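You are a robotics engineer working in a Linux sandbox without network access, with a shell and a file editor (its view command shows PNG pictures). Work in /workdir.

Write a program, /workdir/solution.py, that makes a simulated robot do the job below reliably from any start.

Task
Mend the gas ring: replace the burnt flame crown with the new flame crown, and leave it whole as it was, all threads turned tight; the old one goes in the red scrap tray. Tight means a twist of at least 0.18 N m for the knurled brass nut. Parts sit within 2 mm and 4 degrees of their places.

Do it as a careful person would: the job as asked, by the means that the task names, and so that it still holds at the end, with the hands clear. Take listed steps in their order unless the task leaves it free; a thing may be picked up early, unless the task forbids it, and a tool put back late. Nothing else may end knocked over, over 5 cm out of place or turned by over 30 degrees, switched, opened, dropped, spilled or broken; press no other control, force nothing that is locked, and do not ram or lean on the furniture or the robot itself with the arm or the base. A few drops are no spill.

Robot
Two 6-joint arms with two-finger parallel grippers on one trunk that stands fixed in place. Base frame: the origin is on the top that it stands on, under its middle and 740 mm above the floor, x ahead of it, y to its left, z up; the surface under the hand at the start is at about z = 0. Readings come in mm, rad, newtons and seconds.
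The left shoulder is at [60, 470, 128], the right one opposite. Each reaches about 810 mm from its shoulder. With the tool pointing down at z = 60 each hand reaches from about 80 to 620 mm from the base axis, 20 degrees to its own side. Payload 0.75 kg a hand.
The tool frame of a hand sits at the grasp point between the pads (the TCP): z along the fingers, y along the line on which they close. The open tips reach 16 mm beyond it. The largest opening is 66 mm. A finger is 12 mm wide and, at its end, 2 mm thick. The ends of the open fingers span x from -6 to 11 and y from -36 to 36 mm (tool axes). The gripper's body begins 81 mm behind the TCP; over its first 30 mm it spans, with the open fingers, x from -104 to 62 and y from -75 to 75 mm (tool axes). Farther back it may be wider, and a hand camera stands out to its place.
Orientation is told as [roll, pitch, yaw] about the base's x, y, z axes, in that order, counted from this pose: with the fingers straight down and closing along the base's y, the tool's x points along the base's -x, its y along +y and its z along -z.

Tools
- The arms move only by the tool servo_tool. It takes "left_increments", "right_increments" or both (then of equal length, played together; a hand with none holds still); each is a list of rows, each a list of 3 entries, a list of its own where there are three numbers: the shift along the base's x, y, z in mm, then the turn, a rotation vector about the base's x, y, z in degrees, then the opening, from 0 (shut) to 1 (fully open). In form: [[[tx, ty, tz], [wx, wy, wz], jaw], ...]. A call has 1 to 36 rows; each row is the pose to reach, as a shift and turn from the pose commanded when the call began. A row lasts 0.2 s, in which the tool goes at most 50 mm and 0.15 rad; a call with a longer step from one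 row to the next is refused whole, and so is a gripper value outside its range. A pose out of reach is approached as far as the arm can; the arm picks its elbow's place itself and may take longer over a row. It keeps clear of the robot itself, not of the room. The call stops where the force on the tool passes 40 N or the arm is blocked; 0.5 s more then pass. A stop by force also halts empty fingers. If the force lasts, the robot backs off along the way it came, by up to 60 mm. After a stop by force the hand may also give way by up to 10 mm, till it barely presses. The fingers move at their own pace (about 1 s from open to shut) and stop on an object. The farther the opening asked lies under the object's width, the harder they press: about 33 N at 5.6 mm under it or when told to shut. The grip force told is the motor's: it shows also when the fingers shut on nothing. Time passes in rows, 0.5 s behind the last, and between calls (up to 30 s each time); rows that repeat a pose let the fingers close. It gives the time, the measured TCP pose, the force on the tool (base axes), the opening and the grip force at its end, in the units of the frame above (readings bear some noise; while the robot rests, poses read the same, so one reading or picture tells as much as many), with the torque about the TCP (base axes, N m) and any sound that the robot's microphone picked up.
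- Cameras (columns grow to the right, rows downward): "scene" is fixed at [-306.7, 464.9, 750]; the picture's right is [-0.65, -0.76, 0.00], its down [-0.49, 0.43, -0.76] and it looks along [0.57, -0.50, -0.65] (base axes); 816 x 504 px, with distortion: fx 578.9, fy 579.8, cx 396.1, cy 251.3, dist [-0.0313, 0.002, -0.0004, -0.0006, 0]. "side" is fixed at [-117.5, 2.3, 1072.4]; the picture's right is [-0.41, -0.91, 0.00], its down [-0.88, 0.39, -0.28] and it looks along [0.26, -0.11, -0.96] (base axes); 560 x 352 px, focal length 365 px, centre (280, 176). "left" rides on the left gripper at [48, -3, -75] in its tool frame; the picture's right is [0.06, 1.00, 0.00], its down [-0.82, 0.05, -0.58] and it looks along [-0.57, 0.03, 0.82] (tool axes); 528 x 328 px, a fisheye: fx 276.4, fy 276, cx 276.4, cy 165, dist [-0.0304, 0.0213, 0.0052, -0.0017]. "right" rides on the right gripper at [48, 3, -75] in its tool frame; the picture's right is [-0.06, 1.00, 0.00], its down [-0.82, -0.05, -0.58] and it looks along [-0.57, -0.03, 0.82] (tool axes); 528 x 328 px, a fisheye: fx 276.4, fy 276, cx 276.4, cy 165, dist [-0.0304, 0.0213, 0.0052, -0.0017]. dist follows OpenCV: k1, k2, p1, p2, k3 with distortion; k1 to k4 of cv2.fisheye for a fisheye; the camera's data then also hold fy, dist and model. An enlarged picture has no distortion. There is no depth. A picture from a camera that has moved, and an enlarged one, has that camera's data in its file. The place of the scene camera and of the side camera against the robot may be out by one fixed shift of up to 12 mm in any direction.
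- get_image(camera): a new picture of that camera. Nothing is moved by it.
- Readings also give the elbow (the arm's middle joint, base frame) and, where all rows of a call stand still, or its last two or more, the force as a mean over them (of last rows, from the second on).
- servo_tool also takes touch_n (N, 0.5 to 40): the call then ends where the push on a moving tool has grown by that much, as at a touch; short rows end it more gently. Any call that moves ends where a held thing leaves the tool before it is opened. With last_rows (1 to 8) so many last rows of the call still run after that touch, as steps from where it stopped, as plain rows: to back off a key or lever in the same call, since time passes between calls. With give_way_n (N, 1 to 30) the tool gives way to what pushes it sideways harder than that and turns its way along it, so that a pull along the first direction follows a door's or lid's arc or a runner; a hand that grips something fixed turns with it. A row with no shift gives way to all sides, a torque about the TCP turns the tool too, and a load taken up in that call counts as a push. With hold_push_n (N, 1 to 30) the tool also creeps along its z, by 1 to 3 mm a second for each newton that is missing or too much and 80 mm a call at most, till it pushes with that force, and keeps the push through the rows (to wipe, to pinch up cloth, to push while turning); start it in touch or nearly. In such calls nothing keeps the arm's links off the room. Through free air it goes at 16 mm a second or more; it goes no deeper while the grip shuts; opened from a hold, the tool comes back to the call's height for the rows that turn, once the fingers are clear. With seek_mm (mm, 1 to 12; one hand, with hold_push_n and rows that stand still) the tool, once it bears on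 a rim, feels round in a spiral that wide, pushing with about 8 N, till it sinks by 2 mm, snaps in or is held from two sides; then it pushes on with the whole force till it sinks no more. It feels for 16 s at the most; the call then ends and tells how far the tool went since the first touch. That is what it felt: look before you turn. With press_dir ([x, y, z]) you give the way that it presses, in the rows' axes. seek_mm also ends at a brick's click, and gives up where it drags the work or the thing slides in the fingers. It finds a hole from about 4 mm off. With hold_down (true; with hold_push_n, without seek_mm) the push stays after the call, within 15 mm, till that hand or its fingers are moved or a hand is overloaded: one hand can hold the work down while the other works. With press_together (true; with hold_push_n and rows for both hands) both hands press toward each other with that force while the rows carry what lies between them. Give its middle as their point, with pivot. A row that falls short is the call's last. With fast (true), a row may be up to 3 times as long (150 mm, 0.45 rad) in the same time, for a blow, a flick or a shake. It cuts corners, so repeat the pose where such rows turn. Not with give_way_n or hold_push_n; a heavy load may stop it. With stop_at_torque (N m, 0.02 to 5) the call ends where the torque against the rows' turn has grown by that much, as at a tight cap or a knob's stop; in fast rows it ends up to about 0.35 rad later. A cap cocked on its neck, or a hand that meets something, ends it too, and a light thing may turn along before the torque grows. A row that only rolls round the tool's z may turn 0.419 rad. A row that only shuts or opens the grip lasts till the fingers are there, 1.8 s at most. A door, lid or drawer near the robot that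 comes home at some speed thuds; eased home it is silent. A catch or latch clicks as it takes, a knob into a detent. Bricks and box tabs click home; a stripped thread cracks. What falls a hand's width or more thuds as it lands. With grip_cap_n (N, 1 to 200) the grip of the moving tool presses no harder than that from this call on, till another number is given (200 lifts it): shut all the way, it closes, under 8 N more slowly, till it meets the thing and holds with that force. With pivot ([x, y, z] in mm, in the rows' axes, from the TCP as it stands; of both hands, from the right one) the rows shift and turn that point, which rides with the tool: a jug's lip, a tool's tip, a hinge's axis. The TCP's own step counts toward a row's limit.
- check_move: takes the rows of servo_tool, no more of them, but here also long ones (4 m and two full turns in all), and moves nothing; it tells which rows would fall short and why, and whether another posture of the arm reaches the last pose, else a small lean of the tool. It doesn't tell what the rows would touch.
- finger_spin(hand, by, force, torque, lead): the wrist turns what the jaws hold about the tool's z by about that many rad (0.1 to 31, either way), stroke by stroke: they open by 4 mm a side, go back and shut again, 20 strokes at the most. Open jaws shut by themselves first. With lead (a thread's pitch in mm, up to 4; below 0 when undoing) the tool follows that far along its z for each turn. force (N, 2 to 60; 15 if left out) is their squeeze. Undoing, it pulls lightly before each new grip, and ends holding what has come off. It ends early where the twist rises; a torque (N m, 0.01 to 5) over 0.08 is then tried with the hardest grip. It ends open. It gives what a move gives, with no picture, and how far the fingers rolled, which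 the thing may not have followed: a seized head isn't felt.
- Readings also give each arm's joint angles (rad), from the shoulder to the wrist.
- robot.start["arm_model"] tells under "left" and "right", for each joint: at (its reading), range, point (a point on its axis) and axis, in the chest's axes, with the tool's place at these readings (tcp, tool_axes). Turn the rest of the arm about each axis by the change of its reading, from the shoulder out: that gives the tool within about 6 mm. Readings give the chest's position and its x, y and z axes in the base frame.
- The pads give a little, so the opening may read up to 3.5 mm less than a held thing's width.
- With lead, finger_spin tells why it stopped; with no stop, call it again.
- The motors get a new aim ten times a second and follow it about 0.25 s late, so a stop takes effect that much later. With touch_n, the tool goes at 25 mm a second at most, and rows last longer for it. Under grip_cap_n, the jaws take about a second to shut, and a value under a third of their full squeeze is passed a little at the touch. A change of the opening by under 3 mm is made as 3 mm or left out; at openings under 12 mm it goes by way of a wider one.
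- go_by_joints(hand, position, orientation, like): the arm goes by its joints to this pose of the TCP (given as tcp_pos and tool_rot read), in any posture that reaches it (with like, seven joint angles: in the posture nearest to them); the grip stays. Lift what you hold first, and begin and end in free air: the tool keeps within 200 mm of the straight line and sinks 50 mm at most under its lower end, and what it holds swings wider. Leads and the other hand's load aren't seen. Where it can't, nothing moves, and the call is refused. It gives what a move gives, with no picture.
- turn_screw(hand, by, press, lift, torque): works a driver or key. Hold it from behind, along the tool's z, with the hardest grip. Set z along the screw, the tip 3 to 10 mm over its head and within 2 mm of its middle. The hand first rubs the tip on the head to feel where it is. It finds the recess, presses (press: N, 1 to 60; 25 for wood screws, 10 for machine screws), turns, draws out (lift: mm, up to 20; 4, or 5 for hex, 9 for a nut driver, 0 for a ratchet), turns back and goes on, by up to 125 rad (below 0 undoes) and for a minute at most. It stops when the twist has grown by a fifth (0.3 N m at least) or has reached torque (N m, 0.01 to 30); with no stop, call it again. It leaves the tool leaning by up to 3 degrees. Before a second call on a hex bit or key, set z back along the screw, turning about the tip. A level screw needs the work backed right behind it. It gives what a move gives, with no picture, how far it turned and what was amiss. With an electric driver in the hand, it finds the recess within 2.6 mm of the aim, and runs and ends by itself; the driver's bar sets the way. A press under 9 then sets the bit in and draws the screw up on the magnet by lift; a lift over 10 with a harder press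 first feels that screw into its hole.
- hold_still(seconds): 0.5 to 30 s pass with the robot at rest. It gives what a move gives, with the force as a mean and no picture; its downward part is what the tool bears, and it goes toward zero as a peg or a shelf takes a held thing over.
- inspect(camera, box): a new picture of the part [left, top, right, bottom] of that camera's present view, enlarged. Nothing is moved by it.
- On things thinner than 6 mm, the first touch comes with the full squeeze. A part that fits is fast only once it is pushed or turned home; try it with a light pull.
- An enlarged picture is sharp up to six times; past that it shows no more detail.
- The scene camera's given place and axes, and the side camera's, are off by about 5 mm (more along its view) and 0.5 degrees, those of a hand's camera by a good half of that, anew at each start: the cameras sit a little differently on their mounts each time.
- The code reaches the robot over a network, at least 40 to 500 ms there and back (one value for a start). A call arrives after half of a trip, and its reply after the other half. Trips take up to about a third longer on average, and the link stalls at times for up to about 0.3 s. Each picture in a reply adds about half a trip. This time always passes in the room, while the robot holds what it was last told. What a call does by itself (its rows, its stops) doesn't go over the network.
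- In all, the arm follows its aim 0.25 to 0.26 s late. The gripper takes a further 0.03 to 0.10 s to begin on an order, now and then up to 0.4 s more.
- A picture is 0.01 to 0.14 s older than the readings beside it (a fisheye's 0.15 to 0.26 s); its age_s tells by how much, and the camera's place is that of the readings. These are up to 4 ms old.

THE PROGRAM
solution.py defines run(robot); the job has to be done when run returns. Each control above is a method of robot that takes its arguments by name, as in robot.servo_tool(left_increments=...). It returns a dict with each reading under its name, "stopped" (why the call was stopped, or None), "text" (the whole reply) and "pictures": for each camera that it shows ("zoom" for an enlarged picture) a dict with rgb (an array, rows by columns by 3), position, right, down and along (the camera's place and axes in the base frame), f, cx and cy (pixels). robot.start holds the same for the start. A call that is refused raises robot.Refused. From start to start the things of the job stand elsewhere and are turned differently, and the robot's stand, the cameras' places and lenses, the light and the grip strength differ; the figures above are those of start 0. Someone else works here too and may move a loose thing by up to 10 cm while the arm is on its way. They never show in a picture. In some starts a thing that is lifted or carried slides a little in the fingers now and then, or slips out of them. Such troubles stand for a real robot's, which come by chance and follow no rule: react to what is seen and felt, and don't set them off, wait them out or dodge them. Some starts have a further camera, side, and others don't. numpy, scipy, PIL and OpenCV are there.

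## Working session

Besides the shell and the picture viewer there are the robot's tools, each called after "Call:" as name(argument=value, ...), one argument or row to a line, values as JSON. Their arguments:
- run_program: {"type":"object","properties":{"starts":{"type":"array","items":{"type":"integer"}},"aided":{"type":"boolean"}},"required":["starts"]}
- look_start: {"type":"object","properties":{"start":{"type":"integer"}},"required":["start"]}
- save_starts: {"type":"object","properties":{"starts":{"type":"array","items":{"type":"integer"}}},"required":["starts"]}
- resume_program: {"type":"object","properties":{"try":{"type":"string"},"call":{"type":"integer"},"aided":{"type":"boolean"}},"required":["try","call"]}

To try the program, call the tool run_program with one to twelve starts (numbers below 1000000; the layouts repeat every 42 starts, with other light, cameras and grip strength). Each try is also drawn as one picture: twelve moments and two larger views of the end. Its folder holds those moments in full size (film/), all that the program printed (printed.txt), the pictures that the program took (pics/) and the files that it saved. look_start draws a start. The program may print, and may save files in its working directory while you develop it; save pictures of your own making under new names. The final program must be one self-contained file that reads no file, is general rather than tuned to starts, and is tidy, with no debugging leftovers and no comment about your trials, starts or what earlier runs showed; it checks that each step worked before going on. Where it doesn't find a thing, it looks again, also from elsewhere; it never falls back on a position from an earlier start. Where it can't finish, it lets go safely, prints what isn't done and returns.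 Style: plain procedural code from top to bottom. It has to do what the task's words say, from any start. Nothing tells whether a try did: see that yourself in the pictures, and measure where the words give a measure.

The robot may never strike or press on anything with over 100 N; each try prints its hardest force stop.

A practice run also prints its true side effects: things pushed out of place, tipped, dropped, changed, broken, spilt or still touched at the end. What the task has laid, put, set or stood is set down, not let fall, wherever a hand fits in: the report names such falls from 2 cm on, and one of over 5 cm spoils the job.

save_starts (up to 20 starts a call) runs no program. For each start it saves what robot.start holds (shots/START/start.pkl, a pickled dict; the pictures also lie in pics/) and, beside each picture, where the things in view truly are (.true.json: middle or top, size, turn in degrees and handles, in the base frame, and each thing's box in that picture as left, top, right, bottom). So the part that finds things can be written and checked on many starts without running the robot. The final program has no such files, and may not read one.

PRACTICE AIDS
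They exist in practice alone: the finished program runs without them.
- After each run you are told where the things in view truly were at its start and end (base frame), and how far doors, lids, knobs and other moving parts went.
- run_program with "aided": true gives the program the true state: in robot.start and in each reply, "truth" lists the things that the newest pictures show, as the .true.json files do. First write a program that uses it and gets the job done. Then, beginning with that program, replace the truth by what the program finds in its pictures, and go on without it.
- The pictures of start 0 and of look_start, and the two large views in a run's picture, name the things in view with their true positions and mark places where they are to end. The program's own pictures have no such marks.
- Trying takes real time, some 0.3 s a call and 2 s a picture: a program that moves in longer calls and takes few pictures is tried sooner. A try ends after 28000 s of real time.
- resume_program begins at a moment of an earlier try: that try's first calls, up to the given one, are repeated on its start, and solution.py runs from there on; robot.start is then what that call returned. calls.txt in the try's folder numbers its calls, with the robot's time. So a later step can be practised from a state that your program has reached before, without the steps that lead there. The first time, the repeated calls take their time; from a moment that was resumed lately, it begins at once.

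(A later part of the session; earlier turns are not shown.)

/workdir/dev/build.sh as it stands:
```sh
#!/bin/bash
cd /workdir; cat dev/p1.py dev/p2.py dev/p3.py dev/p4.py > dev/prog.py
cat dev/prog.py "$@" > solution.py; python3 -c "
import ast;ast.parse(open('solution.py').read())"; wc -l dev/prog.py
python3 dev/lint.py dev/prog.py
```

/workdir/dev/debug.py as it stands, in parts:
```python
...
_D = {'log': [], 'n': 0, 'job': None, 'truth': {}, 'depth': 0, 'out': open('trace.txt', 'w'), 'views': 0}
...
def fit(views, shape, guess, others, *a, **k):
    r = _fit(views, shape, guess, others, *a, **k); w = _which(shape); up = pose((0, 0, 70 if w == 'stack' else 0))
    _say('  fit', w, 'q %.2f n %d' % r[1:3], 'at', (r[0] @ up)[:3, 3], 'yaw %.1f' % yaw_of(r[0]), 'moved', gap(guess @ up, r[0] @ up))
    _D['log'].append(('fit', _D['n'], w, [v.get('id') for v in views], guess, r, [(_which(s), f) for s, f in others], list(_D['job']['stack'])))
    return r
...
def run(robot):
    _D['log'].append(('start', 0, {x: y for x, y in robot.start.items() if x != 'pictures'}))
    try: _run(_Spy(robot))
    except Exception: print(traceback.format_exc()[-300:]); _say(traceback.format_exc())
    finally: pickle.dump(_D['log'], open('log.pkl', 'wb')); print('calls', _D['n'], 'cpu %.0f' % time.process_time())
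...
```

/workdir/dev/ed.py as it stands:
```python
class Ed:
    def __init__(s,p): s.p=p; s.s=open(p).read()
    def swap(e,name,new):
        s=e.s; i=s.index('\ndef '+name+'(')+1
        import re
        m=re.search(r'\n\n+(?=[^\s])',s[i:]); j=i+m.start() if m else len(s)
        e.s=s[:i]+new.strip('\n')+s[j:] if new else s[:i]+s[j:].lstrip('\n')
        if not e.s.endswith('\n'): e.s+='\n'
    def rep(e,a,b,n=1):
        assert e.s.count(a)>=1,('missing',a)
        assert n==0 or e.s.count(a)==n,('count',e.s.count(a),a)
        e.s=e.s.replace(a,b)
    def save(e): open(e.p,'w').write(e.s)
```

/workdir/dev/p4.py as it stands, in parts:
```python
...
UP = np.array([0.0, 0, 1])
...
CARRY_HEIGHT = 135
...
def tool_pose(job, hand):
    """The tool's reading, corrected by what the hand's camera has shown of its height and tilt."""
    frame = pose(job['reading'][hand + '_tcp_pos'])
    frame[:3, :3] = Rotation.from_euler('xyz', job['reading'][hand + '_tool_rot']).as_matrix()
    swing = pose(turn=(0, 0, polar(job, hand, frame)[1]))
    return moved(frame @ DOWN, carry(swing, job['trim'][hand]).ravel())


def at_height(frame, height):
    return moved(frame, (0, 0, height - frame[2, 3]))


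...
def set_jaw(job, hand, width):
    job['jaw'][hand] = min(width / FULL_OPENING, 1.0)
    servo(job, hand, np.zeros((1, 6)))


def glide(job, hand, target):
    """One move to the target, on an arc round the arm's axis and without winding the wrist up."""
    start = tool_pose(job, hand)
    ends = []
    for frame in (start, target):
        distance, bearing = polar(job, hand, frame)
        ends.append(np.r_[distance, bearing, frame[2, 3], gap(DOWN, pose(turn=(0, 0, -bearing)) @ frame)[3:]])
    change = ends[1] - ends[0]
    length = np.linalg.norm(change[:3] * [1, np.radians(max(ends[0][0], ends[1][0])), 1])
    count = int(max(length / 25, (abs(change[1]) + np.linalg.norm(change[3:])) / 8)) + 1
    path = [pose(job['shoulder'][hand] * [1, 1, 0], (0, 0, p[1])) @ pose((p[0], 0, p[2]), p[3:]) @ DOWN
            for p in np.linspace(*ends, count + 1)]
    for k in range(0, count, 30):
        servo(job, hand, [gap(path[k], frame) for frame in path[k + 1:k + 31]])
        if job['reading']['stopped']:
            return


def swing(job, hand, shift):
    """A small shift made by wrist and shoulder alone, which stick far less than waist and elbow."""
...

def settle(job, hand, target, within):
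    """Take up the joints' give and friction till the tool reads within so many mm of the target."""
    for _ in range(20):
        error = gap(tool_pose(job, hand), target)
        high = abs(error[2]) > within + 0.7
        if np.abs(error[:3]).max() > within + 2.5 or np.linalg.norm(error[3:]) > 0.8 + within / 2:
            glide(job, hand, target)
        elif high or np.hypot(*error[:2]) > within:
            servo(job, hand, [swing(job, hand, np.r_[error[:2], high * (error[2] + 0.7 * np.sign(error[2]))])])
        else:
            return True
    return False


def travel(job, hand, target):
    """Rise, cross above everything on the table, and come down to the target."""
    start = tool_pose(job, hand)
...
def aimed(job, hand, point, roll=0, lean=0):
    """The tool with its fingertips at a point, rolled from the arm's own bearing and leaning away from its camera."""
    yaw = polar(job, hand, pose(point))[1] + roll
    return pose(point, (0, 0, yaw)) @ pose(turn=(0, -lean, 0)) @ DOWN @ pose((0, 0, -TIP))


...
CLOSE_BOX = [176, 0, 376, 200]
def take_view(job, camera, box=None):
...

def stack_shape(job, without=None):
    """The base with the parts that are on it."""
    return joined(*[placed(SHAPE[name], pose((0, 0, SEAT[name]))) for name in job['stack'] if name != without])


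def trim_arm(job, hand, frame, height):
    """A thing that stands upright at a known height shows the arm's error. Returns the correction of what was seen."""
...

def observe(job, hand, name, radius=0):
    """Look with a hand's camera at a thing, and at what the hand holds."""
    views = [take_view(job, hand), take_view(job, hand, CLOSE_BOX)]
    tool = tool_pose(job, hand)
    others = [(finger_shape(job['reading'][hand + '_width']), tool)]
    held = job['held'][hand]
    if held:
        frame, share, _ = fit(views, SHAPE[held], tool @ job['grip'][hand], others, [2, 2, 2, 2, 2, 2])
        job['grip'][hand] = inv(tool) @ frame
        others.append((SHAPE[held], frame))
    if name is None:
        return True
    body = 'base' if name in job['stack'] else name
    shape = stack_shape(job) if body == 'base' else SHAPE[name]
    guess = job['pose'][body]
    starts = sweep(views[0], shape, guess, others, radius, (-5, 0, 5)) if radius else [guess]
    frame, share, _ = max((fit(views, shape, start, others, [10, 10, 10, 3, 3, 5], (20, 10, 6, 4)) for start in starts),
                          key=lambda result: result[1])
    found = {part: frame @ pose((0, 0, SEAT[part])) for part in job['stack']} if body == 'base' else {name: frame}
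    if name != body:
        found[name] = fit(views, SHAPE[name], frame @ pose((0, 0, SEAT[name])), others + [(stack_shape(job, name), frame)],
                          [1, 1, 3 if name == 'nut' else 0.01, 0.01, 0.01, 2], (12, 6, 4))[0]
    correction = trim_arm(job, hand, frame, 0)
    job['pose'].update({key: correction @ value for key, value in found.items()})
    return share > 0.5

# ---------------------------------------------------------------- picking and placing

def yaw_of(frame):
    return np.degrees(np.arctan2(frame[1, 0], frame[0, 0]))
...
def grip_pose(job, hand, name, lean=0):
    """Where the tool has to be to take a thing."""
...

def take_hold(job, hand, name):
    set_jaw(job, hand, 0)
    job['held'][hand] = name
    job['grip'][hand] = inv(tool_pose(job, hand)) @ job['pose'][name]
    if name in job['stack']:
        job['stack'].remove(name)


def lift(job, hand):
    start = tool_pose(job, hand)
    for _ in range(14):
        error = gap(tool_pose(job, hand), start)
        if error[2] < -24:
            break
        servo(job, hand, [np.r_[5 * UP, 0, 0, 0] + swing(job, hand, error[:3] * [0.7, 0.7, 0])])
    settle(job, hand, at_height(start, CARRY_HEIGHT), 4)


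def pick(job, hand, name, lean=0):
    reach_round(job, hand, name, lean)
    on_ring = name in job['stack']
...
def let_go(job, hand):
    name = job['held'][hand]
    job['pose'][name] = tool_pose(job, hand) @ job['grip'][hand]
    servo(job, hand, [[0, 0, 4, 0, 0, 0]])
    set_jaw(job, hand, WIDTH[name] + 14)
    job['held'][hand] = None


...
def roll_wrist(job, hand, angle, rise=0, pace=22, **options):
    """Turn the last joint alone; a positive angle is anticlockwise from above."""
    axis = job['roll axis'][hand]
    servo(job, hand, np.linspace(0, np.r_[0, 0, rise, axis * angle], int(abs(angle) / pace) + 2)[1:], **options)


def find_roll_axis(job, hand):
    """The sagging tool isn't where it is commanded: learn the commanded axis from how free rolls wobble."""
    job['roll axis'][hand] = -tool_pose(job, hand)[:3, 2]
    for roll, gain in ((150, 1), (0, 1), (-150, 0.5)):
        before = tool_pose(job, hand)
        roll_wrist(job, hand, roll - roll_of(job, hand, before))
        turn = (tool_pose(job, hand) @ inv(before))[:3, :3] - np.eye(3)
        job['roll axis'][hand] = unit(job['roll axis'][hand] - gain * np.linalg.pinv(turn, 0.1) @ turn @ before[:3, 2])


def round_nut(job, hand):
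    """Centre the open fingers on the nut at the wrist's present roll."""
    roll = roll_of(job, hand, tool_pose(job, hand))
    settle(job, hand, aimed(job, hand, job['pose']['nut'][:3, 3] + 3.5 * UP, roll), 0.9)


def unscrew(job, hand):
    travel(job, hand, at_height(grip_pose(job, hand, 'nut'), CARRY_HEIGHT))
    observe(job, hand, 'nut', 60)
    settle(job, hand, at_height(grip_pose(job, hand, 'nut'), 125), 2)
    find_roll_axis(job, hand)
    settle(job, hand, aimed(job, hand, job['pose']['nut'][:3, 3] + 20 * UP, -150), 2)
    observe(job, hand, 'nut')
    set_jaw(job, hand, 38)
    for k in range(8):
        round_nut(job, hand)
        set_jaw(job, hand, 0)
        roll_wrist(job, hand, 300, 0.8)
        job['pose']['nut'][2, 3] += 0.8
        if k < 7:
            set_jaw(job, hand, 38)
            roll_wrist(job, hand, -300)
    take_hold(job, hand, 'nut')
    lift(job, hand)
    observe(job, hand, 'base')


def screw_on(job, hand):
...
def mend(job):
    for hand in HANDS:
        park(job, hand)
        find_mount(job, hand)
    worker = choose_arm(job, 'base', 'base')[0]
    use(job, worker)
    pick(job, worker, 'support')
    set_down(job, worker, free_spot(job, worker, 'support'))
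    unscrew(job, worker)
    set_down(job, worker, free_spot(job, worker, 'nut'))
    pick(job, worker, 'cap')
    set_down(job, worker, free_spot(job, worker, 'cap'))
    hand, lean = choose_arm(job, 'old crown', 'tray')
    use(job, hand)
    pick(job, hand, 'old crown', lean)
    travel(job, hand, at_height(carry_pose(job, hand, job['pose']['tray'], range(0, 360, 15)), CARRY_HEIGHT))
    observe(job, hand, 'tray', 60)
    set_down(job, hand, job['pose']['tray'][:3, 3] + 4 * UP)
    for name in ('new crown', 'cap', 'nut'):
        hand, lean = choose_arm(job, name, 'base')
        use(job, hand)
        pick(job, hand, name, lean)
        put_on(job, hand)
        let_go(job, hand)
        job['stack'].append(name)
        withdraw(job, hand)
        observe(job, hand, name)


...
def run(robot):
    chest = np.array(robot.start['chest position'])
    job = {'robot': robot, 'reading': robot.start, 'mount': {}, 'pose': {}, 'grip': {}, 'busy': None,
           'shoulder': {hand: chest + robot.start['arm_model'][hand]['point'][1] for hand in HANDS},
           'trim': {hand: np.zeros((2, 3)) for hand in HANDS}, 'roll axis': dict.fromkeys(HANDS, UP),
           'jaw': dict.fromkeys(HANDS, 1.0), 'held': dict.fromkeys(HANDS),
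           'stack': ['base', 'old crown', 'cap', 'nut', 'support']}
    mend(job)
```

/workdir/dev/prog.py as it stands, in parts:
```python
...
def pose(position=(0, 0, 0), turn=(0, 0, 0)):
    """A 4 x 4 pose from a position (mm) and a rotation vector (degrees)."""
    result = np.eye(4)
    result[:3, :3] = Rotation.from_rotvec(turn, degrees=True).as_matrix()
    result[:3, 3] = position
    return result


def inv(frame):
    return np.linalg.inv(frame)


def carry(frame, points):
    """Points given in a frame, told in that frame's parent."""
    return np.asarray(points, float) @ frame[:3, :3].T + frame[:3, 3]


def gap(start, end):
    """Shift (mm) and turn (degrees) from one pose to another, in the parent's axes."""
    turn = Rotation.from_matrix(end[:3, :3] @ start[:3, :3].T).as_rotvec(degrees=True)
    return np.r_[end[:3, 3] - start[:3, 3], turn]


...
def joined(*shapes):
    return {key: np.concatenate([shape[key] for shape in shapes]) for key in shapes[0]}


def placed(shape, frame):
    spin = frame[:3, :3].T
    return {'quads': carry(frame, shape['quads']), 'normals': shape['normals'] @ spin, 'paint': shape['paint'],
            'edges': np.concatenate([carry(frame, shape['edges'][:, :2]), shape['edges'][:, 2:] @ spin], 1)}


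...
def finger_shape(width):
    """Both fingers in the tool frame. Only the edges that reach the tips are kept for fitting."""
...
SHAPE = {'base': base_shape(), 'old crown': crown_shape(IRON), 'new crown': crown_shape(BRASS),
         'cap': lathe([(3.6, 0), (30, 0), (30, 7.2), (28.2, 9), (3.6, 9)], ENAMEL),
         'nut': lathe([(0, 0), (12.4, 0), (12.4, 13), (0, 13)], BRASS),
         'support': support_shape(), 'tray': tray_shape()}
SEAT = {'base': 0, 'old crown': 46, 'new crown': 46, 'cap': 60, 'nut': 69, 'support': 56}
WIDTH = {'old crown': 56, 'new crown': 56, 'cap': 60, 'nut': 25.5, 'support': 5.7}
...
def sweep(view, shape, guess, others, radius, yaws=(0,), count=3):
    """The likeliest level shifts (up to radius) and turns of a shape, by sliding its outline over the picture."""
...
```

```bash
cd /workdir; for d in runs/016*; do echo $d; grep -E "^.{6}[a-z=]|STOP|SOUND|= sink|False" $d/trace.txt | cut -c1-100 | tr '\n' ';' | tr -s ' '; echo; done
```

```text
runs/016_start0
 0 park left; 2 find_mount left; 3 park right; 5 find_mount right; 6 pick right support; 62 free_spot right support; 62 = free_spot [ 100 -150 0]; 62 set_down right [ 100 -150 0]; 73 = sink -0.08; 81 unscrew right; try: _run(_Spy(robot)); mend(job); return (globals().get('script') or _mend)(job); unscrew(job, worker); try: r = inner(*a, **k); roll_wrist(job, hand, 300, 0.8); servo(job, hand, np.linspace(0, np.r_[0, 0, rise, axis * angle], int(abs(angle) / pace) + 2)[1:]; call(job, 'servo_tool', **{hand + '_increments': rows + rows[-1:] * 2}, **options); job['reading'] = getattr(job['robot'], control)(**arguments); r = getattr(s._r, k)(**a); _D['n'] += 1; _note(r); return self._answer(); raise Refused(got["refused"]);Refused: row 1 steps farther than a row can; nothing moved;
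runs/016_start29
 0 park left; 2 find_mount left; 3 park right; 4 find_mount right; 5 pick right support; 46 free_spot right support; 46 = free_spot [ 120 -170 0]; 46 set_down right [ 120 -170 0]; 58 = sink -0.68; 65 unscrew right; 142 = observe False; 142 free_spot right nut; 142 = free_spot [170 -30 0]; 142 set_down right [170 -30 0]; 153 = sink -2.81; 160 = observe False; 160 pick right cap; 191 STOPPED servo_tool stopped in row 2 (right hand): the held thing left the tool; the commande; 195 free_spot right cap; 195 = free_spot [ 190 -290 0]; 195 set_down right [ 190 -290 0]; 206 = sink -2.04; 213 = observe False; 213 pick right old crown 0; 233 = observe False; 249 STOPPED servo_tool stopped in row 4 (right hand): the arm was blocked; the commanded pose is; 250 STOPPED servo_tool stopped in row 4 (right hand): the arm was blocked; the commanded pose is; 251 STOPPED servo_tool stopped in row 5 (right hand): the arm was blocked; the commanded pose is; 252 STOPPED servo_tool stopped in row 5 (right hand): the arm was blocked; the commanded pose is; 253 STOPPED servo_tool stopped in row 5 (right hand): the arm was blocked; the commanded pose is; 254 STOPPED servo_tool stopped in row 5 (right hand): the arm was blocked; the commanded pose is; 255 STOPPED servo_tool stopped in row 5 (right hand): the arm was blocked; the commanded pose is; 256 STOPPED servo_tool stopped in row 5 (right hand): the arm was blocked; the commanded pose is; 257 STOPPED servo_tool stopped in row 5 (right hand): the arm was blocked; the commanded pose is; 258 STOPPED servo_tool stopped in row 5 (right hand): the arm was blocked; the commanded pose is; 259 STOPPED servo_tool stopped in row 5 (right hand): the arm was blocked; the commanded pose is; 260 STOPPED servo_tool stopped in row 5 (right hand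): the arm was blocked; the commanded pose is; 261 STOPPED servo_tool stopped in row 5 (right hand): the arm was blocked; the commanded pose is; 262 STOPPED servo_tool stopped in row 5 (right hand): the arm was blocked; the commanded pose is; 263 STOPPED servo_tool stopped in row 5 (right hand): the arm was blocked; the commanded pose is; 264 STOPPED servo_tool stopped in row 5 (right hand): the arm was blocked; the commanded pose is; 265 STOPPED servo_tool stopped in row 5 (right hand): the arm was blocked; the commanded pose is; 266 STOPPED servo_tool stopped in row 5 (right hand): the arm was blocked; the commanded pose is; 267 STOPPED servo_tool stopped in row 5 (right hand): the arm was blocked; the commanded pose is; 268 STOPPED servo_tool stopped in row 5 (right hand): the arm was blocked; the commanded pose is; 270 = observe False; 272 STOPPED servo_tool stopped in row 4 (right hand): the arm was blocked; the commanded pose is n; 273 STOPPED servo_tool stopped in row 4 (right hand): the arm was blocked; the commanded pose is n; 274 STOPPED servo_tool stopped in row 5 (right hand): the arm was blocked; the commanded pose is n; 275 STOPPED servo_tool stopped in row 5 (right hand): the arm was blocked; the commanded pose is n; 276 STOPPED servo_tool stopped in row 5 (right hand): the arm was blocked; the commanded pose is n; 277 STOPPED servo_tool stopped in row 5 (right hand): the arm was blocked; the commanded pose is n; 278 STOPPED servo_tool stopped in row 5 (right hand): the arm was blocked; the commanded pose is n; 279 STOPPED servo_tool stopped in row 5 (right hand): the arm was blocked; the commanded pose is n; 280 STOPPED servo_tool stopped in row 5 (right hand): the arm was blocked; the commanded pose is n; 281 STOPPED servo_tool stopped in row 5 (right hand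): the arm was blocked; the commanded pose is n; 282 STOPPED servo_tool stopped in row 5 (right hand): the arm was blocked; the commanded pose is n; 283 STOPPED servo_tool stopped in row 5 (right hand): the arm was blocked; the commanded pose is n; 284 STOPPED servo_tool stopped in row 5 (right hand): the arm was blocked; the commanded pose is n; 285 STOPPED servo_tool stopped in row 5 (right hand): the arm was blocked; the commanded pose is n; 286 STOPPED servo_tool stopped in row 5 (right hand): the arm was blocked; the commanded pose is n; 287 STOPPED servo_tool stopped in row 5 (right hand): the arm was blocked; the commanded pose is n; 288 STOPPED servo_tool stopped in row 5 (right hand): the arm was blocked; the commanded pose is n; 289 STOPPED servo_tool stopped in row 5 (right hand): the arm was blocked; the commanded pose is n; 290 STOPPED servo_tool stopped in row 5 (right hand): the arm was blocked; the commanded pose is n; 290 settle [ 344.4 -145.2 135. ] 5 calls 20 left [ 6.3 5.3 72.68 7.11 -5.98 -0.23] F [-0.2 -0; 291 STOPPED servo_tool stopped in row 10 (right hand): the arm was blocked (hand on something outs; 292 STOPPED servo_tool stopped in row 6 (right hand): the arm was blocked (hand on something outsi; 293 STOPPED servo_tool stopped in row 5 (right hand): the force on the tool passed its limit at 40; 294 STOPPED servo_tool stopped in row 5 (right hand): the force on the tool passed its limit at 40; 295 STOPPED servo_tool stopped in row 5 (right hand): the force on the tool passed its limit at 40; 296 STOPPED servo_tool stopped in row 5 (right hand): the force on the tool passed its limit at 40; 297 STOPPED servo_tool stopped in row 5 (right hand): the force on the tool passed its limit at 40; 298 STOPPED servo_tool stopped in row 4 (right hand): the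 force on the tool passed its limit at 40; 299 STOPPED servo_tool stopped in row 5 (right hand): the force on the tool passed its limit at 40; 300 STOPPED servo_tool stopped in row 4 (right hand): the force on the tool passed its limit at 40; 301 STOPPED servo_tool stopped in row 5 (right hand): the arm was blocked (hand on something outsi; 302 STOPPED servo_tool stopped in row 5 (right hand): the force on the tool passed its limit at 40; 303 STOPPED servo_tool stopped in row 5 (right hand): the force on the tool passed its limit at 40; 304 STOPPED servo_tool stopped in row 4 (right hand): the force on the tool passed its limit at 40; 305 STOPPED servo_tool stopped in row 5 (right hand): the force on the tool passed its limit at 40; 306 STOPPED servo_tool stopped in row 4 (right hand): the force on the tool passed its limit at 40; 307 STOPPED servo_tool stopped in row 5 (right hand): the force on the tool passed its limit at 40; 308 STOPPED servo_tool stopped in row 5 (right hand): the force on the tool passed its limit at 40; 309 STOPPED servo_tool stopped in row 5 (right hand): the force on the tool passed its limit at 40; 310 STOPPED servo_tool stopped in row 4 (right hand): the force on the tool passed its limit at 40; 311 STOPPED servo_tool stopped in row 5 (right hand): the force on the tool passed its limit at 40; 311 settle [ 382.1 -397.6 135. ] 5 calls 20 left [ 9.96 -2.19 64.68 1.72 -9.33 -0.79] F [ 0. ; 311 observe right tray 60; 313 = observe False; 313 set_down right [ 431. -439.5 4. ]; 316 STOPPED servo_tool stopped in row 3 (right hand): the force on the tool passed its limit at 4; 318 STOPPED servo_tool stopped in row 3 (right hand): the force on the tool passed its limit at 4; 320 STOPPED servo_tool stopped in row 3 (right hand): the force on the tool passed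 its limit at 4; 322 STOPPED servo_tool stopped in row 3 (right hand): the force on the tool passed its limit at 4; 323 STOPPED servo_tool stopped in row 4 (right hand): the arm was blocked (hand on something outs; 324 STOPPED servo_tool stopped in row 4 (right hand): the arm was blocked; the commanded pose is ; 325 STOPPED servo_tool stopped in row 4 (right hand): the force on the tool passed its limit at 4; 326 STOPPED servo_tool stopped in row 5 (right hand): the force on the tool passed its limit at 4; 327 STOPPED servo_tool stopped in row 4 (right hand): the force on the tool passed its limit at 4; 328 STOPPED servo_tool stopped in row 4 (right hand): the force on the tool passed its limit at 4; 329 STOPPED servo_tool stopped in row 5 (right hand): the force on the tool passed its limit at 4; 330 STOPPED servo_tool stopped in row 4 (right hand): the force on the tool passed its limit at 4; 331 STOPPED servo_tool stopped in row 4 (right hand): the force on the tool passed its limit at 4; 332 STOPPED servo_tool stopped in row 4 (right hand): the force on the tool passed its limit at 4; 333 STOPPED servo_tool stopped in row 4 (right hand): the force on the tool passed its limit at 4; 335 STOPPED servo_tool stopped in row 4 (right hand): the force on the tool passed its limit at 4; 337 STOPPED servo_tool stopped in row 4 (right hand): the arm was blocked (hand on something outs; 339 STOPPED servo_tool stopped in row 4 (right hand): the arm was blocked (hand on something outs; 341 STOPPED servo_tool stopped in row 4 (right hand): the arm was blocked (hand on something outs; 343 STOPPED servo_tool stopped in row 4 (right hand): the arm was blocked (hand on something outs; 345 STOPPED servo_tool stopped in row 4 (right hand): the arm was blocked (hand on something outs; 347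 STOPPED servo_tool stopped in row 4 (right hand): the arm was blocked (hand on something outs; 349 STOPPED servo_tool stopped in row 4 (right hand): the arm was blocked (hand on something outs; 351 STOPPED servo_tool stopped in row 4 (right hand): the arm was blocked (hand on something outs; 353 STOPPED servo_tool stopped in row 4 (right hand): the arm was blocked (hand on something outs; 357 STOPPED servo_tool stopped in row 4 (right hand): the arm was blocked (hand on something outs; 359 STOPPED servo_tool stopped in row 2 (right hand): the force on the tool passed its limit at 5; 361 STOPPED servo_tool stopped in row 2 (right hand): the force on the tool passed its limit at 4; 363 STOPPED servo_tool stopped in row 2 (right hand): the force on the tool passed its limit at 4; 365 STOPPED servo_tool stopped in row 1 (right hand): the force on the tool passed its limit at 4; 367 STOPPED servo_tool stopped in row 2 (right hand): the force on the tool passed its limit at 4; 369 STOPPED servo_tool stopped in row 2 (right hand): the force on the tool passed its limit at 4; 371 STOPPED servo_tool stopped in row 2 (right hand): the force on the tool passed its limit at 5; 372 STOPPED servo_tool stopped in row 5 (right hand): the force on the tool passed its limit at 4; 374 STOPPED servo_tool stopped in row 2 (right hand): the force on the tool passed its limit at 4; 376 STOPPED servo_tool stopped in row 2 (right hand): the force on the tool passed its limit at 4; 379 = sink 38.63; 384 park right; 387 pick left new crown 40; try: _run(_Spy(robot)); mend(job); return (globals().get('script') or _mend)(job); pick(job, hand, name, lean); try: r = inner(*a, **k); reach_round(job, hand, name, lean); try: r = inner(*a, **k); observe(job, hand, name, 60); try: r = inner(*a, **k); frame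, share, _ = max((fit(views, shape, start, others, [10, 10, 10, 3, 3, 5], (20, 10, 6, 4)) f;ValueError: max() iterable argument is empty;
runs/016_start3
 0 park left; 1 find_mount left; 2 park right; 4 find_mount right; 5 pick left support; 31 free_spot left support; 31 = free_spot [ 60 180 0]; 31 set_down left [ 60 180 0]; 42 = sink 0.66; 49 unscrew left; 140 = observe False; 140 free_spot left nut; 140 = free_spot [290 280 0]; 140 set_down left [290 280 0]; 151 = sink 1.81; 158 = observe False; 158 pick left cap; 182 STOPPED servo_tool stopped in row 3 (left hand): the held thing left the tool; the commanded; 186 free_spot left cap; 186 = free_spot [200 260 0]; 186 set_down left [200 260 0]; 196 = sink -1.92; 202 = observe False; 202 park left; 205 pick right old crown 10; 243 STOPPED servo_tool stopped in row 3 (right hand): the arm was blocked; the commanded pose is; 245 STOPPED servo_tool stopped in row 4 (right hand): the arm was blocked; the commanded pose is; 246 STOPPED servo_tool stopped in row 5 (right hand): the arm was blocked; the commanded pose is; 247 STOPPED servo_tool stopped in row 5 (right hand): the arm was blocked; the commanded pose is; 248 STOPPED servo_tool stopped in row 5 (right hand): the arm was blocked; the commanded pose is; 250 STOPPED servo_tool stopped in row 2 (right hand): the arm was blocked; the commanded pose is; 251 STOPPED servo_tool stopped in row 5 (right hand): the arm was blocked; the commanded pose is; 253 STOPPED servo_tool stopped in row 3 (right hand): the arm was blocked; the commanded pose is; 255 STOPPED servo_tool stopped in row 3 (right hand): the arm was blocked; the commanded pose is; 257 STOPPED servo_tool stopped in row 3 (right hand): the arm was blocked; the commanded pose is; 258 STOPPED servo_tool stopped in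 row 5 (right hand): the arm was blocked; the commanded pose is; 260 STOPPED servo_tool stopped in row 3 (right hand): the arm was blocked; the commanded pose is; 265 STOPPED servo_tool stopped in row 3 (right hand): the arm was blocked; the commanded pose is n; 267 STOPPED servo_tool stopped in row 4 (right hand): the arm was blocked; the commanded pose is n; 269 STOPPED servo_tool stopped in row 3 (right hand): the arm was blocked; the commanded pose is n; 270 STOPPED servo_tool stopped in row 5 (right hand): the arm was blocked; the commanded pose is n; 271 STOPPED servo_tool stopped in row 5 (right hand): the arm was blocked; the commanded pose is n; 273 STOPPED servo_tool stopped in row 4 (right hand): the arm was blocked; the commanded pose is n; 275 STOPPED servo_tool stopped in row 3 (right hand): the arm was blocked; the commanded pose is n; 277 STOPPED servo_tool stopped in row 3 (right hand): the arm was blocked; the commanded pose is n; 278 STOPPED servo_tool stopped in row 5 (right hand): the arm was blocked; the commanded pose is n; 279 STOPPED servo_tool stopped in row 5 (right hand): the arm was blocked; the commanded pose is n; 281 STOPPED servo_tool stopped in row 3 (right hand): the arm was blocked; the commanded pose is n; 282 STOPPED servo_tool stopped in row 5 (right hand): the arm was blocked; the commanded pose is n; 282 settle [230. 74.7 135. ] 5 calls 20 left [ 2.9 3.2 67.82 6.56 -2.26 -0.14] F [-1. -3.9 ; 283 STOPPED servo_tool stopped in row 20 (right hand): the arm was blocked (hand on something outs; 284 STOPPED servo_tool stopped in row 8 (right hand): the arm was blocked; the commanded pose is n; 285 STOPPED servo_tool stopped in row 6 (right hand): the arm was blocked; the commanded pose is n; 286 STOPPED servo_tool stopped in row 5 (right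 hand): the arm was blocked; the commanded pose is n; 287 STOPPED servo_tool stopped in row 5 (right hand): the arm was blocked; the commanded pose is n; 288 STOPPED servo_tool stopped in row 5 (right hand): the arm was blocked; the commanded pose is n; 289 STOPPED servo_tool stopped in row 5 (right hand): the arm was blocked; the commanded pose is n; 290 STOPPED servo_tool stopped in row 5 (right hand): the arm was blocked; the commanded pose is n; 291 STOPPED servo_tool stopped in row 5 (right hand): the arm was blocked; the commanded pose is n; 292 STOPPED servo_tool stopped in row 5 (right hand): the arm was blocked; the commanded pose is n; 293 STOPPED servo_tool stopped in row 5 (right hand): the arm was blocked; the commanded pose is n; 294 STOPPED servo_tool stopped in row 5 (right hand): the arm was blocked; the commanded pose is n; 295 STOPPED servo_tool stopped in row 5 (right hand): the arm was blocked; the commanded pose is n; 296 STOPPED servo_tool stopped in row 5 (right hand): the arm was blocked; the commanded pose is n; 297 STOPPED servo_tool stopped in row 5 (right hand): the arm was blocked; the commanded pose is n; 298 STOPPED servo_tool stopped in row 5 (right hand): the arm was blocked; the commanded pose is n; 299 STOPPED servo_tool stopped in row 5 (right hand): the arm was blocked; the commanded pose is n; 300 STOPPED servo_tool stopped in row 5 (right hand): the arm was blocked; the commanded pose is n; 301 STOPPED servo_tool stopped in row 5 (right hand): the arm was blocked; the commanded pose is n; 302 STOPPED servo_tool stopped in row 5 (right hand): the arm was blocked; the commanded pose is n; 303 STOPPED servo_tool stopped in row 5 (right hand): the arm was blocked; the commanded pose is n; 303 settle [ 463.1 -371.9 135. ] 5 calls 20 left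 [14.25 1.24 66.92 2.11 -9.67 0.01] F [-0.2 -0; 303 observe right tray 60; 305 = observe False; 305 set_down right [ 451. -329.3 4. ]; 307 STOPPED servo_tool stopped in row 4 (right hand): the arm was blocked; the commanded pose is ; 308 STOPPED servo_tool stopped in row 4 (right hand): the arm was blocked; the commanded pose is ; 309 STOPPED servo_tool stopped in row 5 (right hand): the arm was blocked; the commanded pose is ; 310 STOPPED servo_tool stopped in row 5 (right hand): the arm was blocked; the commanded pose is ; 311 STOPPED servo_tool stopped in row 5 (right hand): the arm was blocked; the commanded pose is ; 312 STOPPED servo_tool stopped in row 5 (right hand): the arm was blocked; the commanded pose is ; 313 STOPPED servo_tool stopped in row 5 (right hand): the arm was blocked; the commanded pose is ; 314 STOPPED servo_tool stopped in row 5 (right hand): the arm was blocked; the commanded pose is ; 315 STOPPED servo_tool stopped in row 5 (right hand): the arm was blocked; the commanded pose is ; 316 STOPPED servo_tool stopped in row 5 (right hand): the arm was blocked; the commanded pose is ; 317 STOPPED servo_tool stopped in row 5 (right hand): the arm was blocked; the commanded pose is ; 318 STOPPED servo_tool stopped in row 5 (right hand): the arm was blocked; the commanded pose is ; 319 STOPPED servo_tool stopped in row 5 (right hand): the arm was blocked; the commanded pose is ; 320 STOPPED servo_tool stopped in row 5 (right hand): the arm was blocked; the commanded pose is ; 321 STOPPED servo_tool stopped in row 5 (right hand): the arm was blocked; the commanded pose is ; 322 STOPPED servo_tool stopped in row 5 (right hand): the arm was blocked; the commanded pose is ; 323 STOPPED servo_tool stopped in row 5 (right hand): the arm was blocked; the commanded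 pose is ; 324 STOPPED servo_tool stopped in row 5 (right hand): the arm was blocked; the commanded pose is ; 325 STOPPED servo_tool stopped in row 5 (right hand): the arm was blocked; the commanded pose is ; 326 STOPPED servo_tool stopped in row 6 (right hand): the arm was blocked; the commanded pose is ; 329 STOPPED servo_tool stopped in row 3 (right hand): the force on the tool passed its limit at 4; 333 STOPPED servo_tool stopped in row 2 (right hand): the force on the tool passed its limit at 4; 336 STOPPED servo_tool stopped in row 3 (right hand): the force on the tool passed its limit at 4; 339 STOPPED servo_tool stopped in row 3 (right hand): the force on the tool passed its limit at 4; 343 STOPPED servo_tool stopped in row 2 (right hand): the force on the tool passed its limit at 4; 346 STOPPED servo_tool stopped in row 3 (right hand): the force on the tool passed its limit at 4; 349 STOPPED servo_tool stopped in row 3 (right hand): the force on the tool passed its limit at 5; 350 STOPPED servo_tool stopped in row 4 (right hand): the force on the tool passed its limit at 5; 351 STOPPED servo_tool stopped in row 3 (right hand): the force on the tool passed its limit at 4; 352 STOPPED servo_tool stopped in row 3 (right hand): the force on the tool passed its limit at 4; 353 STOPPED servo_tool stopped in row 4 (right hand): the force on the tool passed its limit at 6; 354 STOPPED servo_tool stopped in row 4 (right hand): the force on the tool passed its limit at 4; 355 STOPPED servo_tool stopped in row 3 (right hand): the force on the tool passed its limit at 6; 356 STOPPED servo_tool stopped in row 4 (right hand): the force on the tool passed its limit at 4; 357 STOPPED servo_tool stopped in row 4 (right hand): the force on the tool passed its limit at 4; 358 STOPPED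 servo_tool stopped in row 4 (right hand): the force on the tool passed its limit at 4; 359 STOPPED servo_tool stopped in row 4 (right hand): the force on the tool passed its limit at 4; 360 STOPPED servo_tool stopped in row 4 (right hand): the force on the tool passed its limit at 5; 361 STOPPED servo_tool stopped in row 4 (right hand): the force on the tool passed its limit at 4; 362 STOPPED servo_tool stopped in row 4 (right hand): the force on the tool passed its limit at 5; 363 STOPPED servo_tool stopped in row 4 (right hand): the force on the tool passed its limit at 5; 364 STOPPED servo_tool stopped in row 4 (right hand): the force on the tool passed its limit at 4; 365 STOPPED servo_tool stopped in row 4 (right hand): the force on the tool passed its limit at 4; 366 STOPPED servo_tool stopped in row 4 (right hand): the force on the tool passed its limit at 4; 367 STOPPED servo_tool stopped in row 4 (right hand): the force on the tool passed its limit at 4; 368 STOPPED servo_tool stopped in row 4 (right hand): the force on the tool passed its limit at 4; 370 = sink 49.27; 375 park right; 378 pick left new crown 0; 399 put_on left; 402 = observe False; 405 = observe False; 410 = observe False; 443 = sink -37.95; 445 = observe False; 445 let_go left; 449 settle [261.2 15.7 65.1] 4 calls 2 left [-0.9 -0.1 -0. -0.23 0.15 0. ] F [ 0.4 -0.9 -; 450 jaw 66 -> 65.9 0.0 shift [ 0.2 -0.7 1.8 -0.1 -0.05 -0.01]; 450 observe left new crown; 452 = observe False; 452 pick left cap 0; 457 = observe False; 460 = observe False; 463 STOPPED servo_tool stopped in row 2 (left hand): the force on the tool passed its limit at 4; 464 STOPPED servo_tool stopped in row 3 (left hand): the force on the tool passed its limit at 4; 465 STOPPED servo_tool stopped in row 3 (left hand): the force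 on the tool passed its limit at 4; 466 STOPPED servo_tool stopped in row 3 (left hand): the force on the tool passed its limit at 4; 467 STOPPED servo_tool stopped in row 3 (left hand): the force on the tool passed its limit at 4; 468 STOPPED servo_tool stopped in row 3 (left hand): the force on the tool passed its limit at 4; 469 STOPPED servo_tool stopped in row 3 (left hand): the force on the tool passed its limit at 4; 470 STOPPED servo_tool stopped in row 3 (left hand): the force on the tool passed its limit at 4; 471 STOPPED servo_tool stopped in row 3 (left hand): the force on the tool passed its limit at 4; 472 STOPPED servo_tool stopped in row 3 (left hand): the force on the tool passed its limit at 4; 473 STOPPED servo_tool stopped in row 3 (left hand): the force on the tool passed its limit at 4; 474 STOPPED servo_tool stopped in row 3 (left hand): the force on the tool passed its limit at 4; 475 STOPPED servo_tool stopped in row 3 (left hand): the force on the tool passed its limit at 4; 476 STOPPED servo_tool stopped in row 3 (left hand): the force on the tool passed its limit at 4; 477 STOPPED servo_tool stopped in row 3 (left hand): the force on the tool passed its limit at 4; 478 STOPPED servo_tool stopped in row 3 (left hand): the force on the tool passed its limit at 4; 479 STOPPED servo_tool stopped in row 3 (left hand): the force on the tool passed its limit at 4; 480 STOPPED servo_tool stopped in row 3 (left hand): the force on the tool passed its limit at 4; 481 STOPPED servo_tool stopped in row 3 (left hand): the force on the tool passed its limit at 4; 482 STOPPED servo_tool stopped in row 3 (left hand): the force on the tool passed its limit at 4; 484 = observe False; 485 STOPPED servo_tool stopped in row 3 (left hand): the force on the tool passed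 its limit at 4; 486 STOPPED servo_tool stopped in row 3 (left hand): the force on the tool passed its limit at 4; 487 STOPPED servo_tool stopped in row 3 (left hand): the force on the tool passed its limit at 5; 488 STOPPED servo_tool stopped in row 3 (left hand): the force on the tool passed its limit at 4; 489 STOPPED servo_tool stopped in row 3 (left hand): the force on the tool passed its limit at 4; 490 STOPPED servo_tool stopped in row 3 (left hand): the force on the tool passed its limit at 4; 491 STOPPED servo_tool stopped in row 3 (left hand): the force on the tool passed its limit at 4; 492 STOPPED servo_tool stopped in row 3 (left hand): the force on the tool passed its limit at 4; 493 STOPPED servo_tool stopped in row 3 (left hand): the force on the tool passed its limit at 4; 494 STOPPED servo_tool stopped in row 3 (left hand): the force on the tool passed its limit at 5; 495 STOPPED servo_tool stopped in row 3 (left hand): the force on the tool passed its limit at 4; 496 STOPPED servo_tool stopped in row 3 (left hand): the force on the tool passed its limit at 5; 497 STOPPED servo_tool stopped in row 3 (left hand): the force on the tool passed its limit at 4; 498 STOPPED servo_tool stopped in row 3 (left hand): the force on the tool passed its limit at 5; 499 STOPPED servo_tool stopped in row 3 (left hand): the force on the tool passed its limit at 4; 500 STOPPED servo_tool stopped in row 3 (left hand): the force on the tool passed its limit at 5; 501 STOPPED servo_tool stopped in row 3 (left hand): the force on the tool passed its limit at 5; 502 STOPPED servo_tool stopped in row 3 (left hand): the force on the tool passed its limit at 5; 503 STOPPED servo_tool stopped in row 3 (left hand): the force on the tool passed its limit at 5; 504 STOPPED servo_tool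 stopped in row 3 (left hand): the force on the tool passed its limit at 5; 514 put_on left; 517 = observe False; 521 = observe False; 529 = observe False; 579 = sink -55.48; 581 = observe False; 581 let_go left; 584 settle [292.4 -26.7 75.6] 4 calls 1 left [-0.4 -0.5 2.7 -0.36 0.02 0.18] F [-1.6 2.3 -; 585 jaw 66 -> 65.6 0.0 shift [ 0. -0.1 0.5 -0.1 -0.05 -0.01]; 585 observe left cap; 587 = observe False; 587 pick left nut 10; 597 = observe False; 602 = observe False; 608 STOPPED servo_tool stopped in row 2 (left hand): the force on the tool passed its limit at 5; 610 STOPPED servo_tool stopped in row 3 (left hand): the force on the tool passed its limit at 4; 612 STOPPED servo_tool stopped in row 3 (left hand): the force on the tool passed its limit at 4; 614 STOPPED servo_tool stopped in row 3 (left hand): the force on the tool passed its limit at 4; 616 STOPPED servo_tool stopped in row 3 (left hand): the force on the tool passed its limit at 4; 618 STOPPED servo_tool stopped in row 3 (left hand): the force on the tool passed its limit at 4; 620 STOPPED servo_tool stopped in row 3 (left hand): the force on the tool passed its limit at 4; 622 STOPPED servo_tool stopped in row 3 (left hand): the force on the tool passed its limit at 4; 624 STOPPED servo_tool stopped in row 3 (left hand): the force on the tool passed its limit at 4; 626 STOPPED servo_tool stopped in row 3 (left hand): the force on the tool passed its limit at 4; 628 = observe False; 631 STOPPED servo_tool stopped in row 2 (left hand): the force on the tool passed its limit at 4; 636 STOPPED servo_tool stopped in row 2 (left hand): the force on the tool passed its limit at 4; 639 STOPPED servo_tool stopped in row 2 (left hand): the force on the tool passed its limit at 4; 642 STOPPED servo_tool stopped in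 row 2 (left hand): the force on the tool passed its limit at 4; 645 STOPPED servo_tool stopped in row 2 (left hand): the force on the tool passed its limit at 4; 648 STOPPED servo_tool stopped in row 2 (left hand): the force on the tool passed its limit at 4; 658 put_on left; 681 = observe False; 685 = observe False; 690 = observe False; 737 = sink -59.13; 739 = observe False; 739 let_go left; 744 settle [338.5 12.7 78.9] 4 calls 3 left [-0.7 1.6 -3.6 0.56 0.18 0.2 ] F [ 2.2 -3.5 -; 745 jaw 66 -> 65.9 0.1 shift [ 0.1 -0.1 0.4 -0.19 0.03 0.09]; 745 observe left nut; 747 = observe False;
```

```bash
cd /workdir; awk '$1>=65 && $1<=105' runs/016_start29/trace.txt | grep -E "TRUE nut|settle|jaw 0" | cut -c1-140 | head -20; python3 dev/steps.py runs/016_start29 right 72 84 | cut -c1-150
```

```text
  66   settle [ 128.3 -137.   135. ] 5 calls 1 left [ 0.1  -2.3   2.74  0.15  0.07  0.28] F [-0.3 -0.4 -2.7]
  67   settle [ 333.4 -110.6  135. ] 5 calls 0 left [ 3.66 -0.74 -2.56 -0.84  0.51 -0.06] F [-3.1 -3.5 -2.2]
  71   settle [ 335.4 -112.6  125. ] 2 calls 2 left [-1.17  0.7  -1.21 -0.04 -0.09 -0.05] F [0.3 0.  1.1]
  76   settle [ 335.4 -112.6  106. ] 2 calls 2 left [ 0.33  1.   -0.72 -0.69 -0.77  0.58] F [ 2.   2.4 -0.6]
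  85   settle [ 335.  -113.7   89.6] 0.9 calls 6 left [ 0.51 -0.55  1.32  0.15 -0.04 -0.09] F [-1.3 -1.1 -0.9]
  86      TRUE nut ([333.0, -112.0], [69.0, 82.0], -102.0, 0)
  86   jaw 0 -> 24.8 32.4 shift [ 1.    0.4   0.   -0.02 -0.18  0.23]
  87      TRUE nut ([333.0, -111.0], [70.0, 83.0], -170.0, 0)
  89      TRUE nut ([343.0, -114.0], [70.0, 83.0], 97.0, 0)
  90      TRUE nut ([348.0, -127.0], [69.0, 82.0], 45.0, 0)
  91      TRUE nut ([348.0, -127.0], [69.0, 82.0], 47.0, 0)
  92      TRUE nut ([348.0, -127.0], [69.0, 83.0], 66.0, 0)
  93      TRUE nut ([348.0, -127.0], [70.0, 83.0], 100.0, 0)
  94      TRUE nut ([348.0, -127.0], [70.0, 83.0], 99.0, 0)
  95      TRUE nut ([348.0, -127.0], [70.0, 83.0], 97.0, 0)
  96      TRUE nut ([348.0, -127.0], [70.0, 83.0], 94.0, 0)
  97      TRUE nut ([348.0, -128.0], [70.0, 83.0], 94.0, 0)
  98      TRUE nut ([348.0, -128.0], [70.0, 83.0], 93.0, 0)
  99      TRUE nut ([348.0, -129.0], [69.0, 82.0], 47.0, 0)
 100      TRUE nut ([348.0, -129.0], [69.0, 82.0], 51.0, 0)
72 2.4 9 cmd [  0.0   0.0   0.0   0.2  -0.1 149.8] mov [ -4.0   0.3  -8.4   1.8   2.4 149.9] F [ -2.1  -1.9  -1.0] 65.9
73 2.4 9 cmd [  0.0   0.0   0.0   4.7  -2.0 -149.7] mov [  3.7  -1.6   5.1   2.4  -4.9 -149.9] F [ -2.3  -3.7  -1.3] 65.9
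74 2.4 9 cmd [  0.0   0.0   0.0  -2.7   4.8 -150.1] mov [ -2.0   4.5  -6.8  -5.6   1.6 -149.6] F [  4.4   5.0   0.6] 65.9
75 1.4 4 cmd [  1.1  -2.5 -10.1  -1.8 -11.0  -0.4] mov [  3.4  -5.3  -9.2  -1.7 -10.9  -0.4] F [  1.8   3.3   0.0] 65.9
76 1.2 3 cmd [ -2.3   2.8  -0.0   0.8   0.6   0.0] mov [ -2.6   1.8  -0.2   0.6   0.7  -0.4] F [  2.0   2.4  -0.6] 65.9
79 2.1 3 cmd [  0.0   0.0   0.0   0.0   0.0   0.0] mov [  0.3   1.3   0.3   0.4  -0.1  -0.0] F [  4.2   4.1  -0.5] 38.1
80 1.2 3 cmd [ -0.4  -1.4 -17.4  -0.8  -0.5  -0.1] mov [  0.1  -1.8  -9.5  -0.3  -1.0  -0.1] F [  0.7   0.4   0.5] 38.1
81 1.2 3 cmd [ -0.5   0.4  -7.9  -0.6   0.5   0.0] mov [ -0.7   0.5  -5.6  -0.2   0.1  -0.1] F [  0.7   0.4   0.8] 38.1
82 1.2 3 cmd [  0.2  -0.1  -3.0  -0.3   0.2  -0.0] mov [ -0.8  -1.2  -5.9  -0.9   0.5   0.2] F [ -1.4  -2.1   1.0] 38.1
83 1.2 3 cmd [  1.0   1.1   3.6   0.5  -0.1  -0.1] mov [  0.0   0.2   0.1  -0.0  -0.0  -0.1] F [ -1.2  -2.0  -0.3] 38.1
84 1.2 3 cmd [  1.0   0.9   3.5   0.5  -0.1   0.0] mov [ -0.2   1.3   1.9   0.3   0.1  -0.1] F [ -2.4  -2.4  -1.5] 38.1
```

```bash
cd /workdir; python3 - <<'E'
import sys; sys.path.insert(0,'dev')
from ed import Ed
e=Ed('dev/p4.py')
e.swap('call','''
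def require(condition, trouble):
    if not condition:
        raise RuntimeError(trouble)
''')
e.swap('servo','''
def servo(job, hand, steps, **stops):
    """Play a list of gap() steps, each counted from the present command, and let the arm come to rest."""
    rows = [[[float(x) for x in step[:3]], [float(x) for x in step[3:]], job['jaw'][hand]] for step in steps]
    job['reading'] = job['robot'].servo_tool(**{hand + '_increments': rows + rows[-1:] * 2}, **stops)
    job['roll axis'][hand] = carry(pose(turn=rows[-1][1]), job['roll axis'][hand])
    require(not job['held'][hand] or grips(job, hand, job['held'][hand]), 'it slipped out of the fingers')
    require(stops or not job['reading']['stopped'], job['reading']['stopped'])


def grips(job, hand, name):
    return -4 < job['reading'][hand + '_width'] - WIDTH[name] < 3


def push(job, hand):
    """The upward force on the tool (N), with the joints' friction in it."""
    return job['reading'].get(hand + '_mean force', job['reading'][hand + '_wrist_force'])[2]
''')
e.rep('''        if job['reading']['stopped']:
            return
''','')
e.swap('settle','''
def settle(job, hand, target, within):
    """Take up the joints' give and friction till the tool reads within so many mm of the target."""
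    for tries in range(24):
        error = gap(tool_pose(job, hand), target)
        allowed = within * max(tries / 10, 1)
        high = abs(error[2]) > allowed + 0.7
        require(abs(push(job, hand)) < 14, 'the hand met something')
        if np.abs(error[:3]).max() > allowed + 2.5 or np.linalg.norm(error[3:]) > 0.8 + allowed / 2:
            glide(job, hand, target)
        elif high or np.hypot(*error[:2]) > allowed:
            servo(job, hand, [swing(job, hand, np.r_[error[:2], high * (error[2] + 0.5 * np.sign(error[2]))])])
        else:
            return
    require(False, 'the hand did not get to its place')
''')
e.swap('stack_shape','''
def stack_shape(job, without=None):
    """The base with the parts that are on it."""
    return joined(*[placed(SHAPE[name], pose(UP * height)) for name, height in job['stack'].items() if name != without])
''')
e.swap('observe','''
def observe(job, hand, name, radius=0):
    """Look with a hand's camera at a thing, and at what the hand holds."""
    views = [take_view(job, hand), take_view(job, hand, CLOSE_BOX)]
    tool = tool_pose(job, hand)
    others = [(finger_shape(job['reading'][hand + '_width']), tool)]
    held = job['held'][hand]
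    if held:
        frame, share, _ = fit(views, SHAPE[held], tool @ job['grip'][hand], others, [2, 2, 2, 2, 2, 2])
        require(share > 0.35, f'the {held} is not seen in the hand')
        job['grip'][hand] = inv(tool) @ frame
        others.append((SHAPE[held], frame))
    if name is None:
        return
    body = 'base' if name in job['stack'] else name
    shape = stack_shape(job) if body == 'base' else SHAPE[name]
    guess = job['pose'][body]
    starts = [guess] + (sweep(views[0], shape, guess, others, radius, (-5, 0, 5), 2) if radius else [])
    frame, share, _ = max((fit(views, shape, start, others, [10, 10, 10, 3, 3, 5], (20, 10, 6, 4)) for start in starts),
                          key=lambda result: result[1])
    require(share > 0.35, f'the {body} is not seen')
    found = {part: frame @ pose(UP * height) for part, height in job['stack'].items()} if body == 'base' else {name: frame}
    if name != body:
        found[name] = fit(views, SHAPE[name], found[name], others + [(stack_shape(job, name), frame)],
                          [0.1, 0.1, 3, 0.01, 0.01, 2] if name == 'nut' else [1, 1, 0.01, 0.01, 0.01, 2], (12, 6, 4))[0]
        job['stack'][name] = (inv(frame) @ found[name])[2, 3]
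    correction = trim_arm(job, hand, frame, 0)
    job['pose'].update({key: correction @ value for key, value in found.items()})
''')
e.swap('take_hold','''
def take_hold(job, hand, name):
    set_jaw(job, hand, 0)
    require(grips(job, hand, name), 'the fingers did not close on it')
    job['held'][hand] = name
    job['grip'][hand] = inv(tool_pose(job, hand)) @ job['pose'][name]
''')
e.swap('lift','''
def lift(job, hand):
    start = tool_pose(job, hand)
    for _ in range(14):
        error = gap(tool_pose(job, hand), start)
        if error[2] < -20:
            break
        servo(job, hand, [np.r_[5 * UP, 0, 0, 0] + swing(job, hand, error[:3] * [0.7, 0.7, 0])])
        require(push(job, hand) > -14, 'it does not come off')
    job['stack'].pop(job['held'][hand], None)
    settle(job, hand, at_height(start, CARRY_HEIGHT), 4)
''')
e.rep('''    set_jaw(job, hand, WIDTH[name] + 14)
    job['held'][hand] = None''','''    job['held'][hand] = None
    set_jaw(job, hand, WIDTH[name] + 14)''')
e.rep("turn @ before[:3, 2])","turn @ tool_pose(job, hand)[:3, 2])")
e.swap('unscrew','''
def unscrew(job, hand):
    travel(job, hand, at_height(grip_pose(job, hand, 'nut'), CARRY_HEIGHT))
    observe(job, hand, 'nut', 60)
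    settle(job, hand, at_height(grip_pose(job, hand, 'nut'), 125), 2)
    find_roll_axis(job, hand)
    set_jaw(job, hand, 38)
    settle(job, hand, aimed(job, hand, job['pose']['nut'][:3, 3] + 20 * UP, -150), 2)
    for _ in range(14):
        observe(job, hand, 'nut')
        round_nut(job, hand)
        take_hold(job, hand, 'nut')
        roll_wrist(job, hand, 300, 0.8)
        if job['stack']['nut'] > 74.6:
            break
        job['held'][hand] = None
        set_jaw(job, hand, 38)
        roll_wrist(job, hand, -300)
    lift(job, hand)
    observe(job, hand, 'base')
''')
e.rep("job['stack'].append(name)","job['stack'][name] = SEAT[name] + 6 * (name == 'nut')")
e.rep("['base', 'old crown', 'cap', 'nut', 'support']}","{name: height for name, height in SEAT.items() if name != 'new crown'}}")
e.save()
e=Ed('dev/debug.py'); e.rep("list(_D['job']['stack'])","dict(_D['job']['stack'])"); e.rep("format_exc()[-300:]","format_exc().strip().split('\\n')[-1]"); e.save()
E
cat > dev/sum.sh <<'E'
#!/bin/bash
# outline of each run of a batch
for d in runs/$1*; do echo "== $d: $(grep -E '^ *[0-9]+  [a-z]|STOP|SOUND|= sink|Error' $d/trace.txt | grep -v 'park\|find_mount\|free_spot\|observe\|let_go' | cut -c1-90 | head -${2:-40} | tr '\n' ';' | tr -s ' ')"; done
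E
chmod +x dev/sum.sh; dev/build.sh dev/debug.py
```

```text
739 dev/prog.py
unused: ['screw_on', 'run'] long lines: [93, 254, 451, 490, 566, 642, 683, 691]
```

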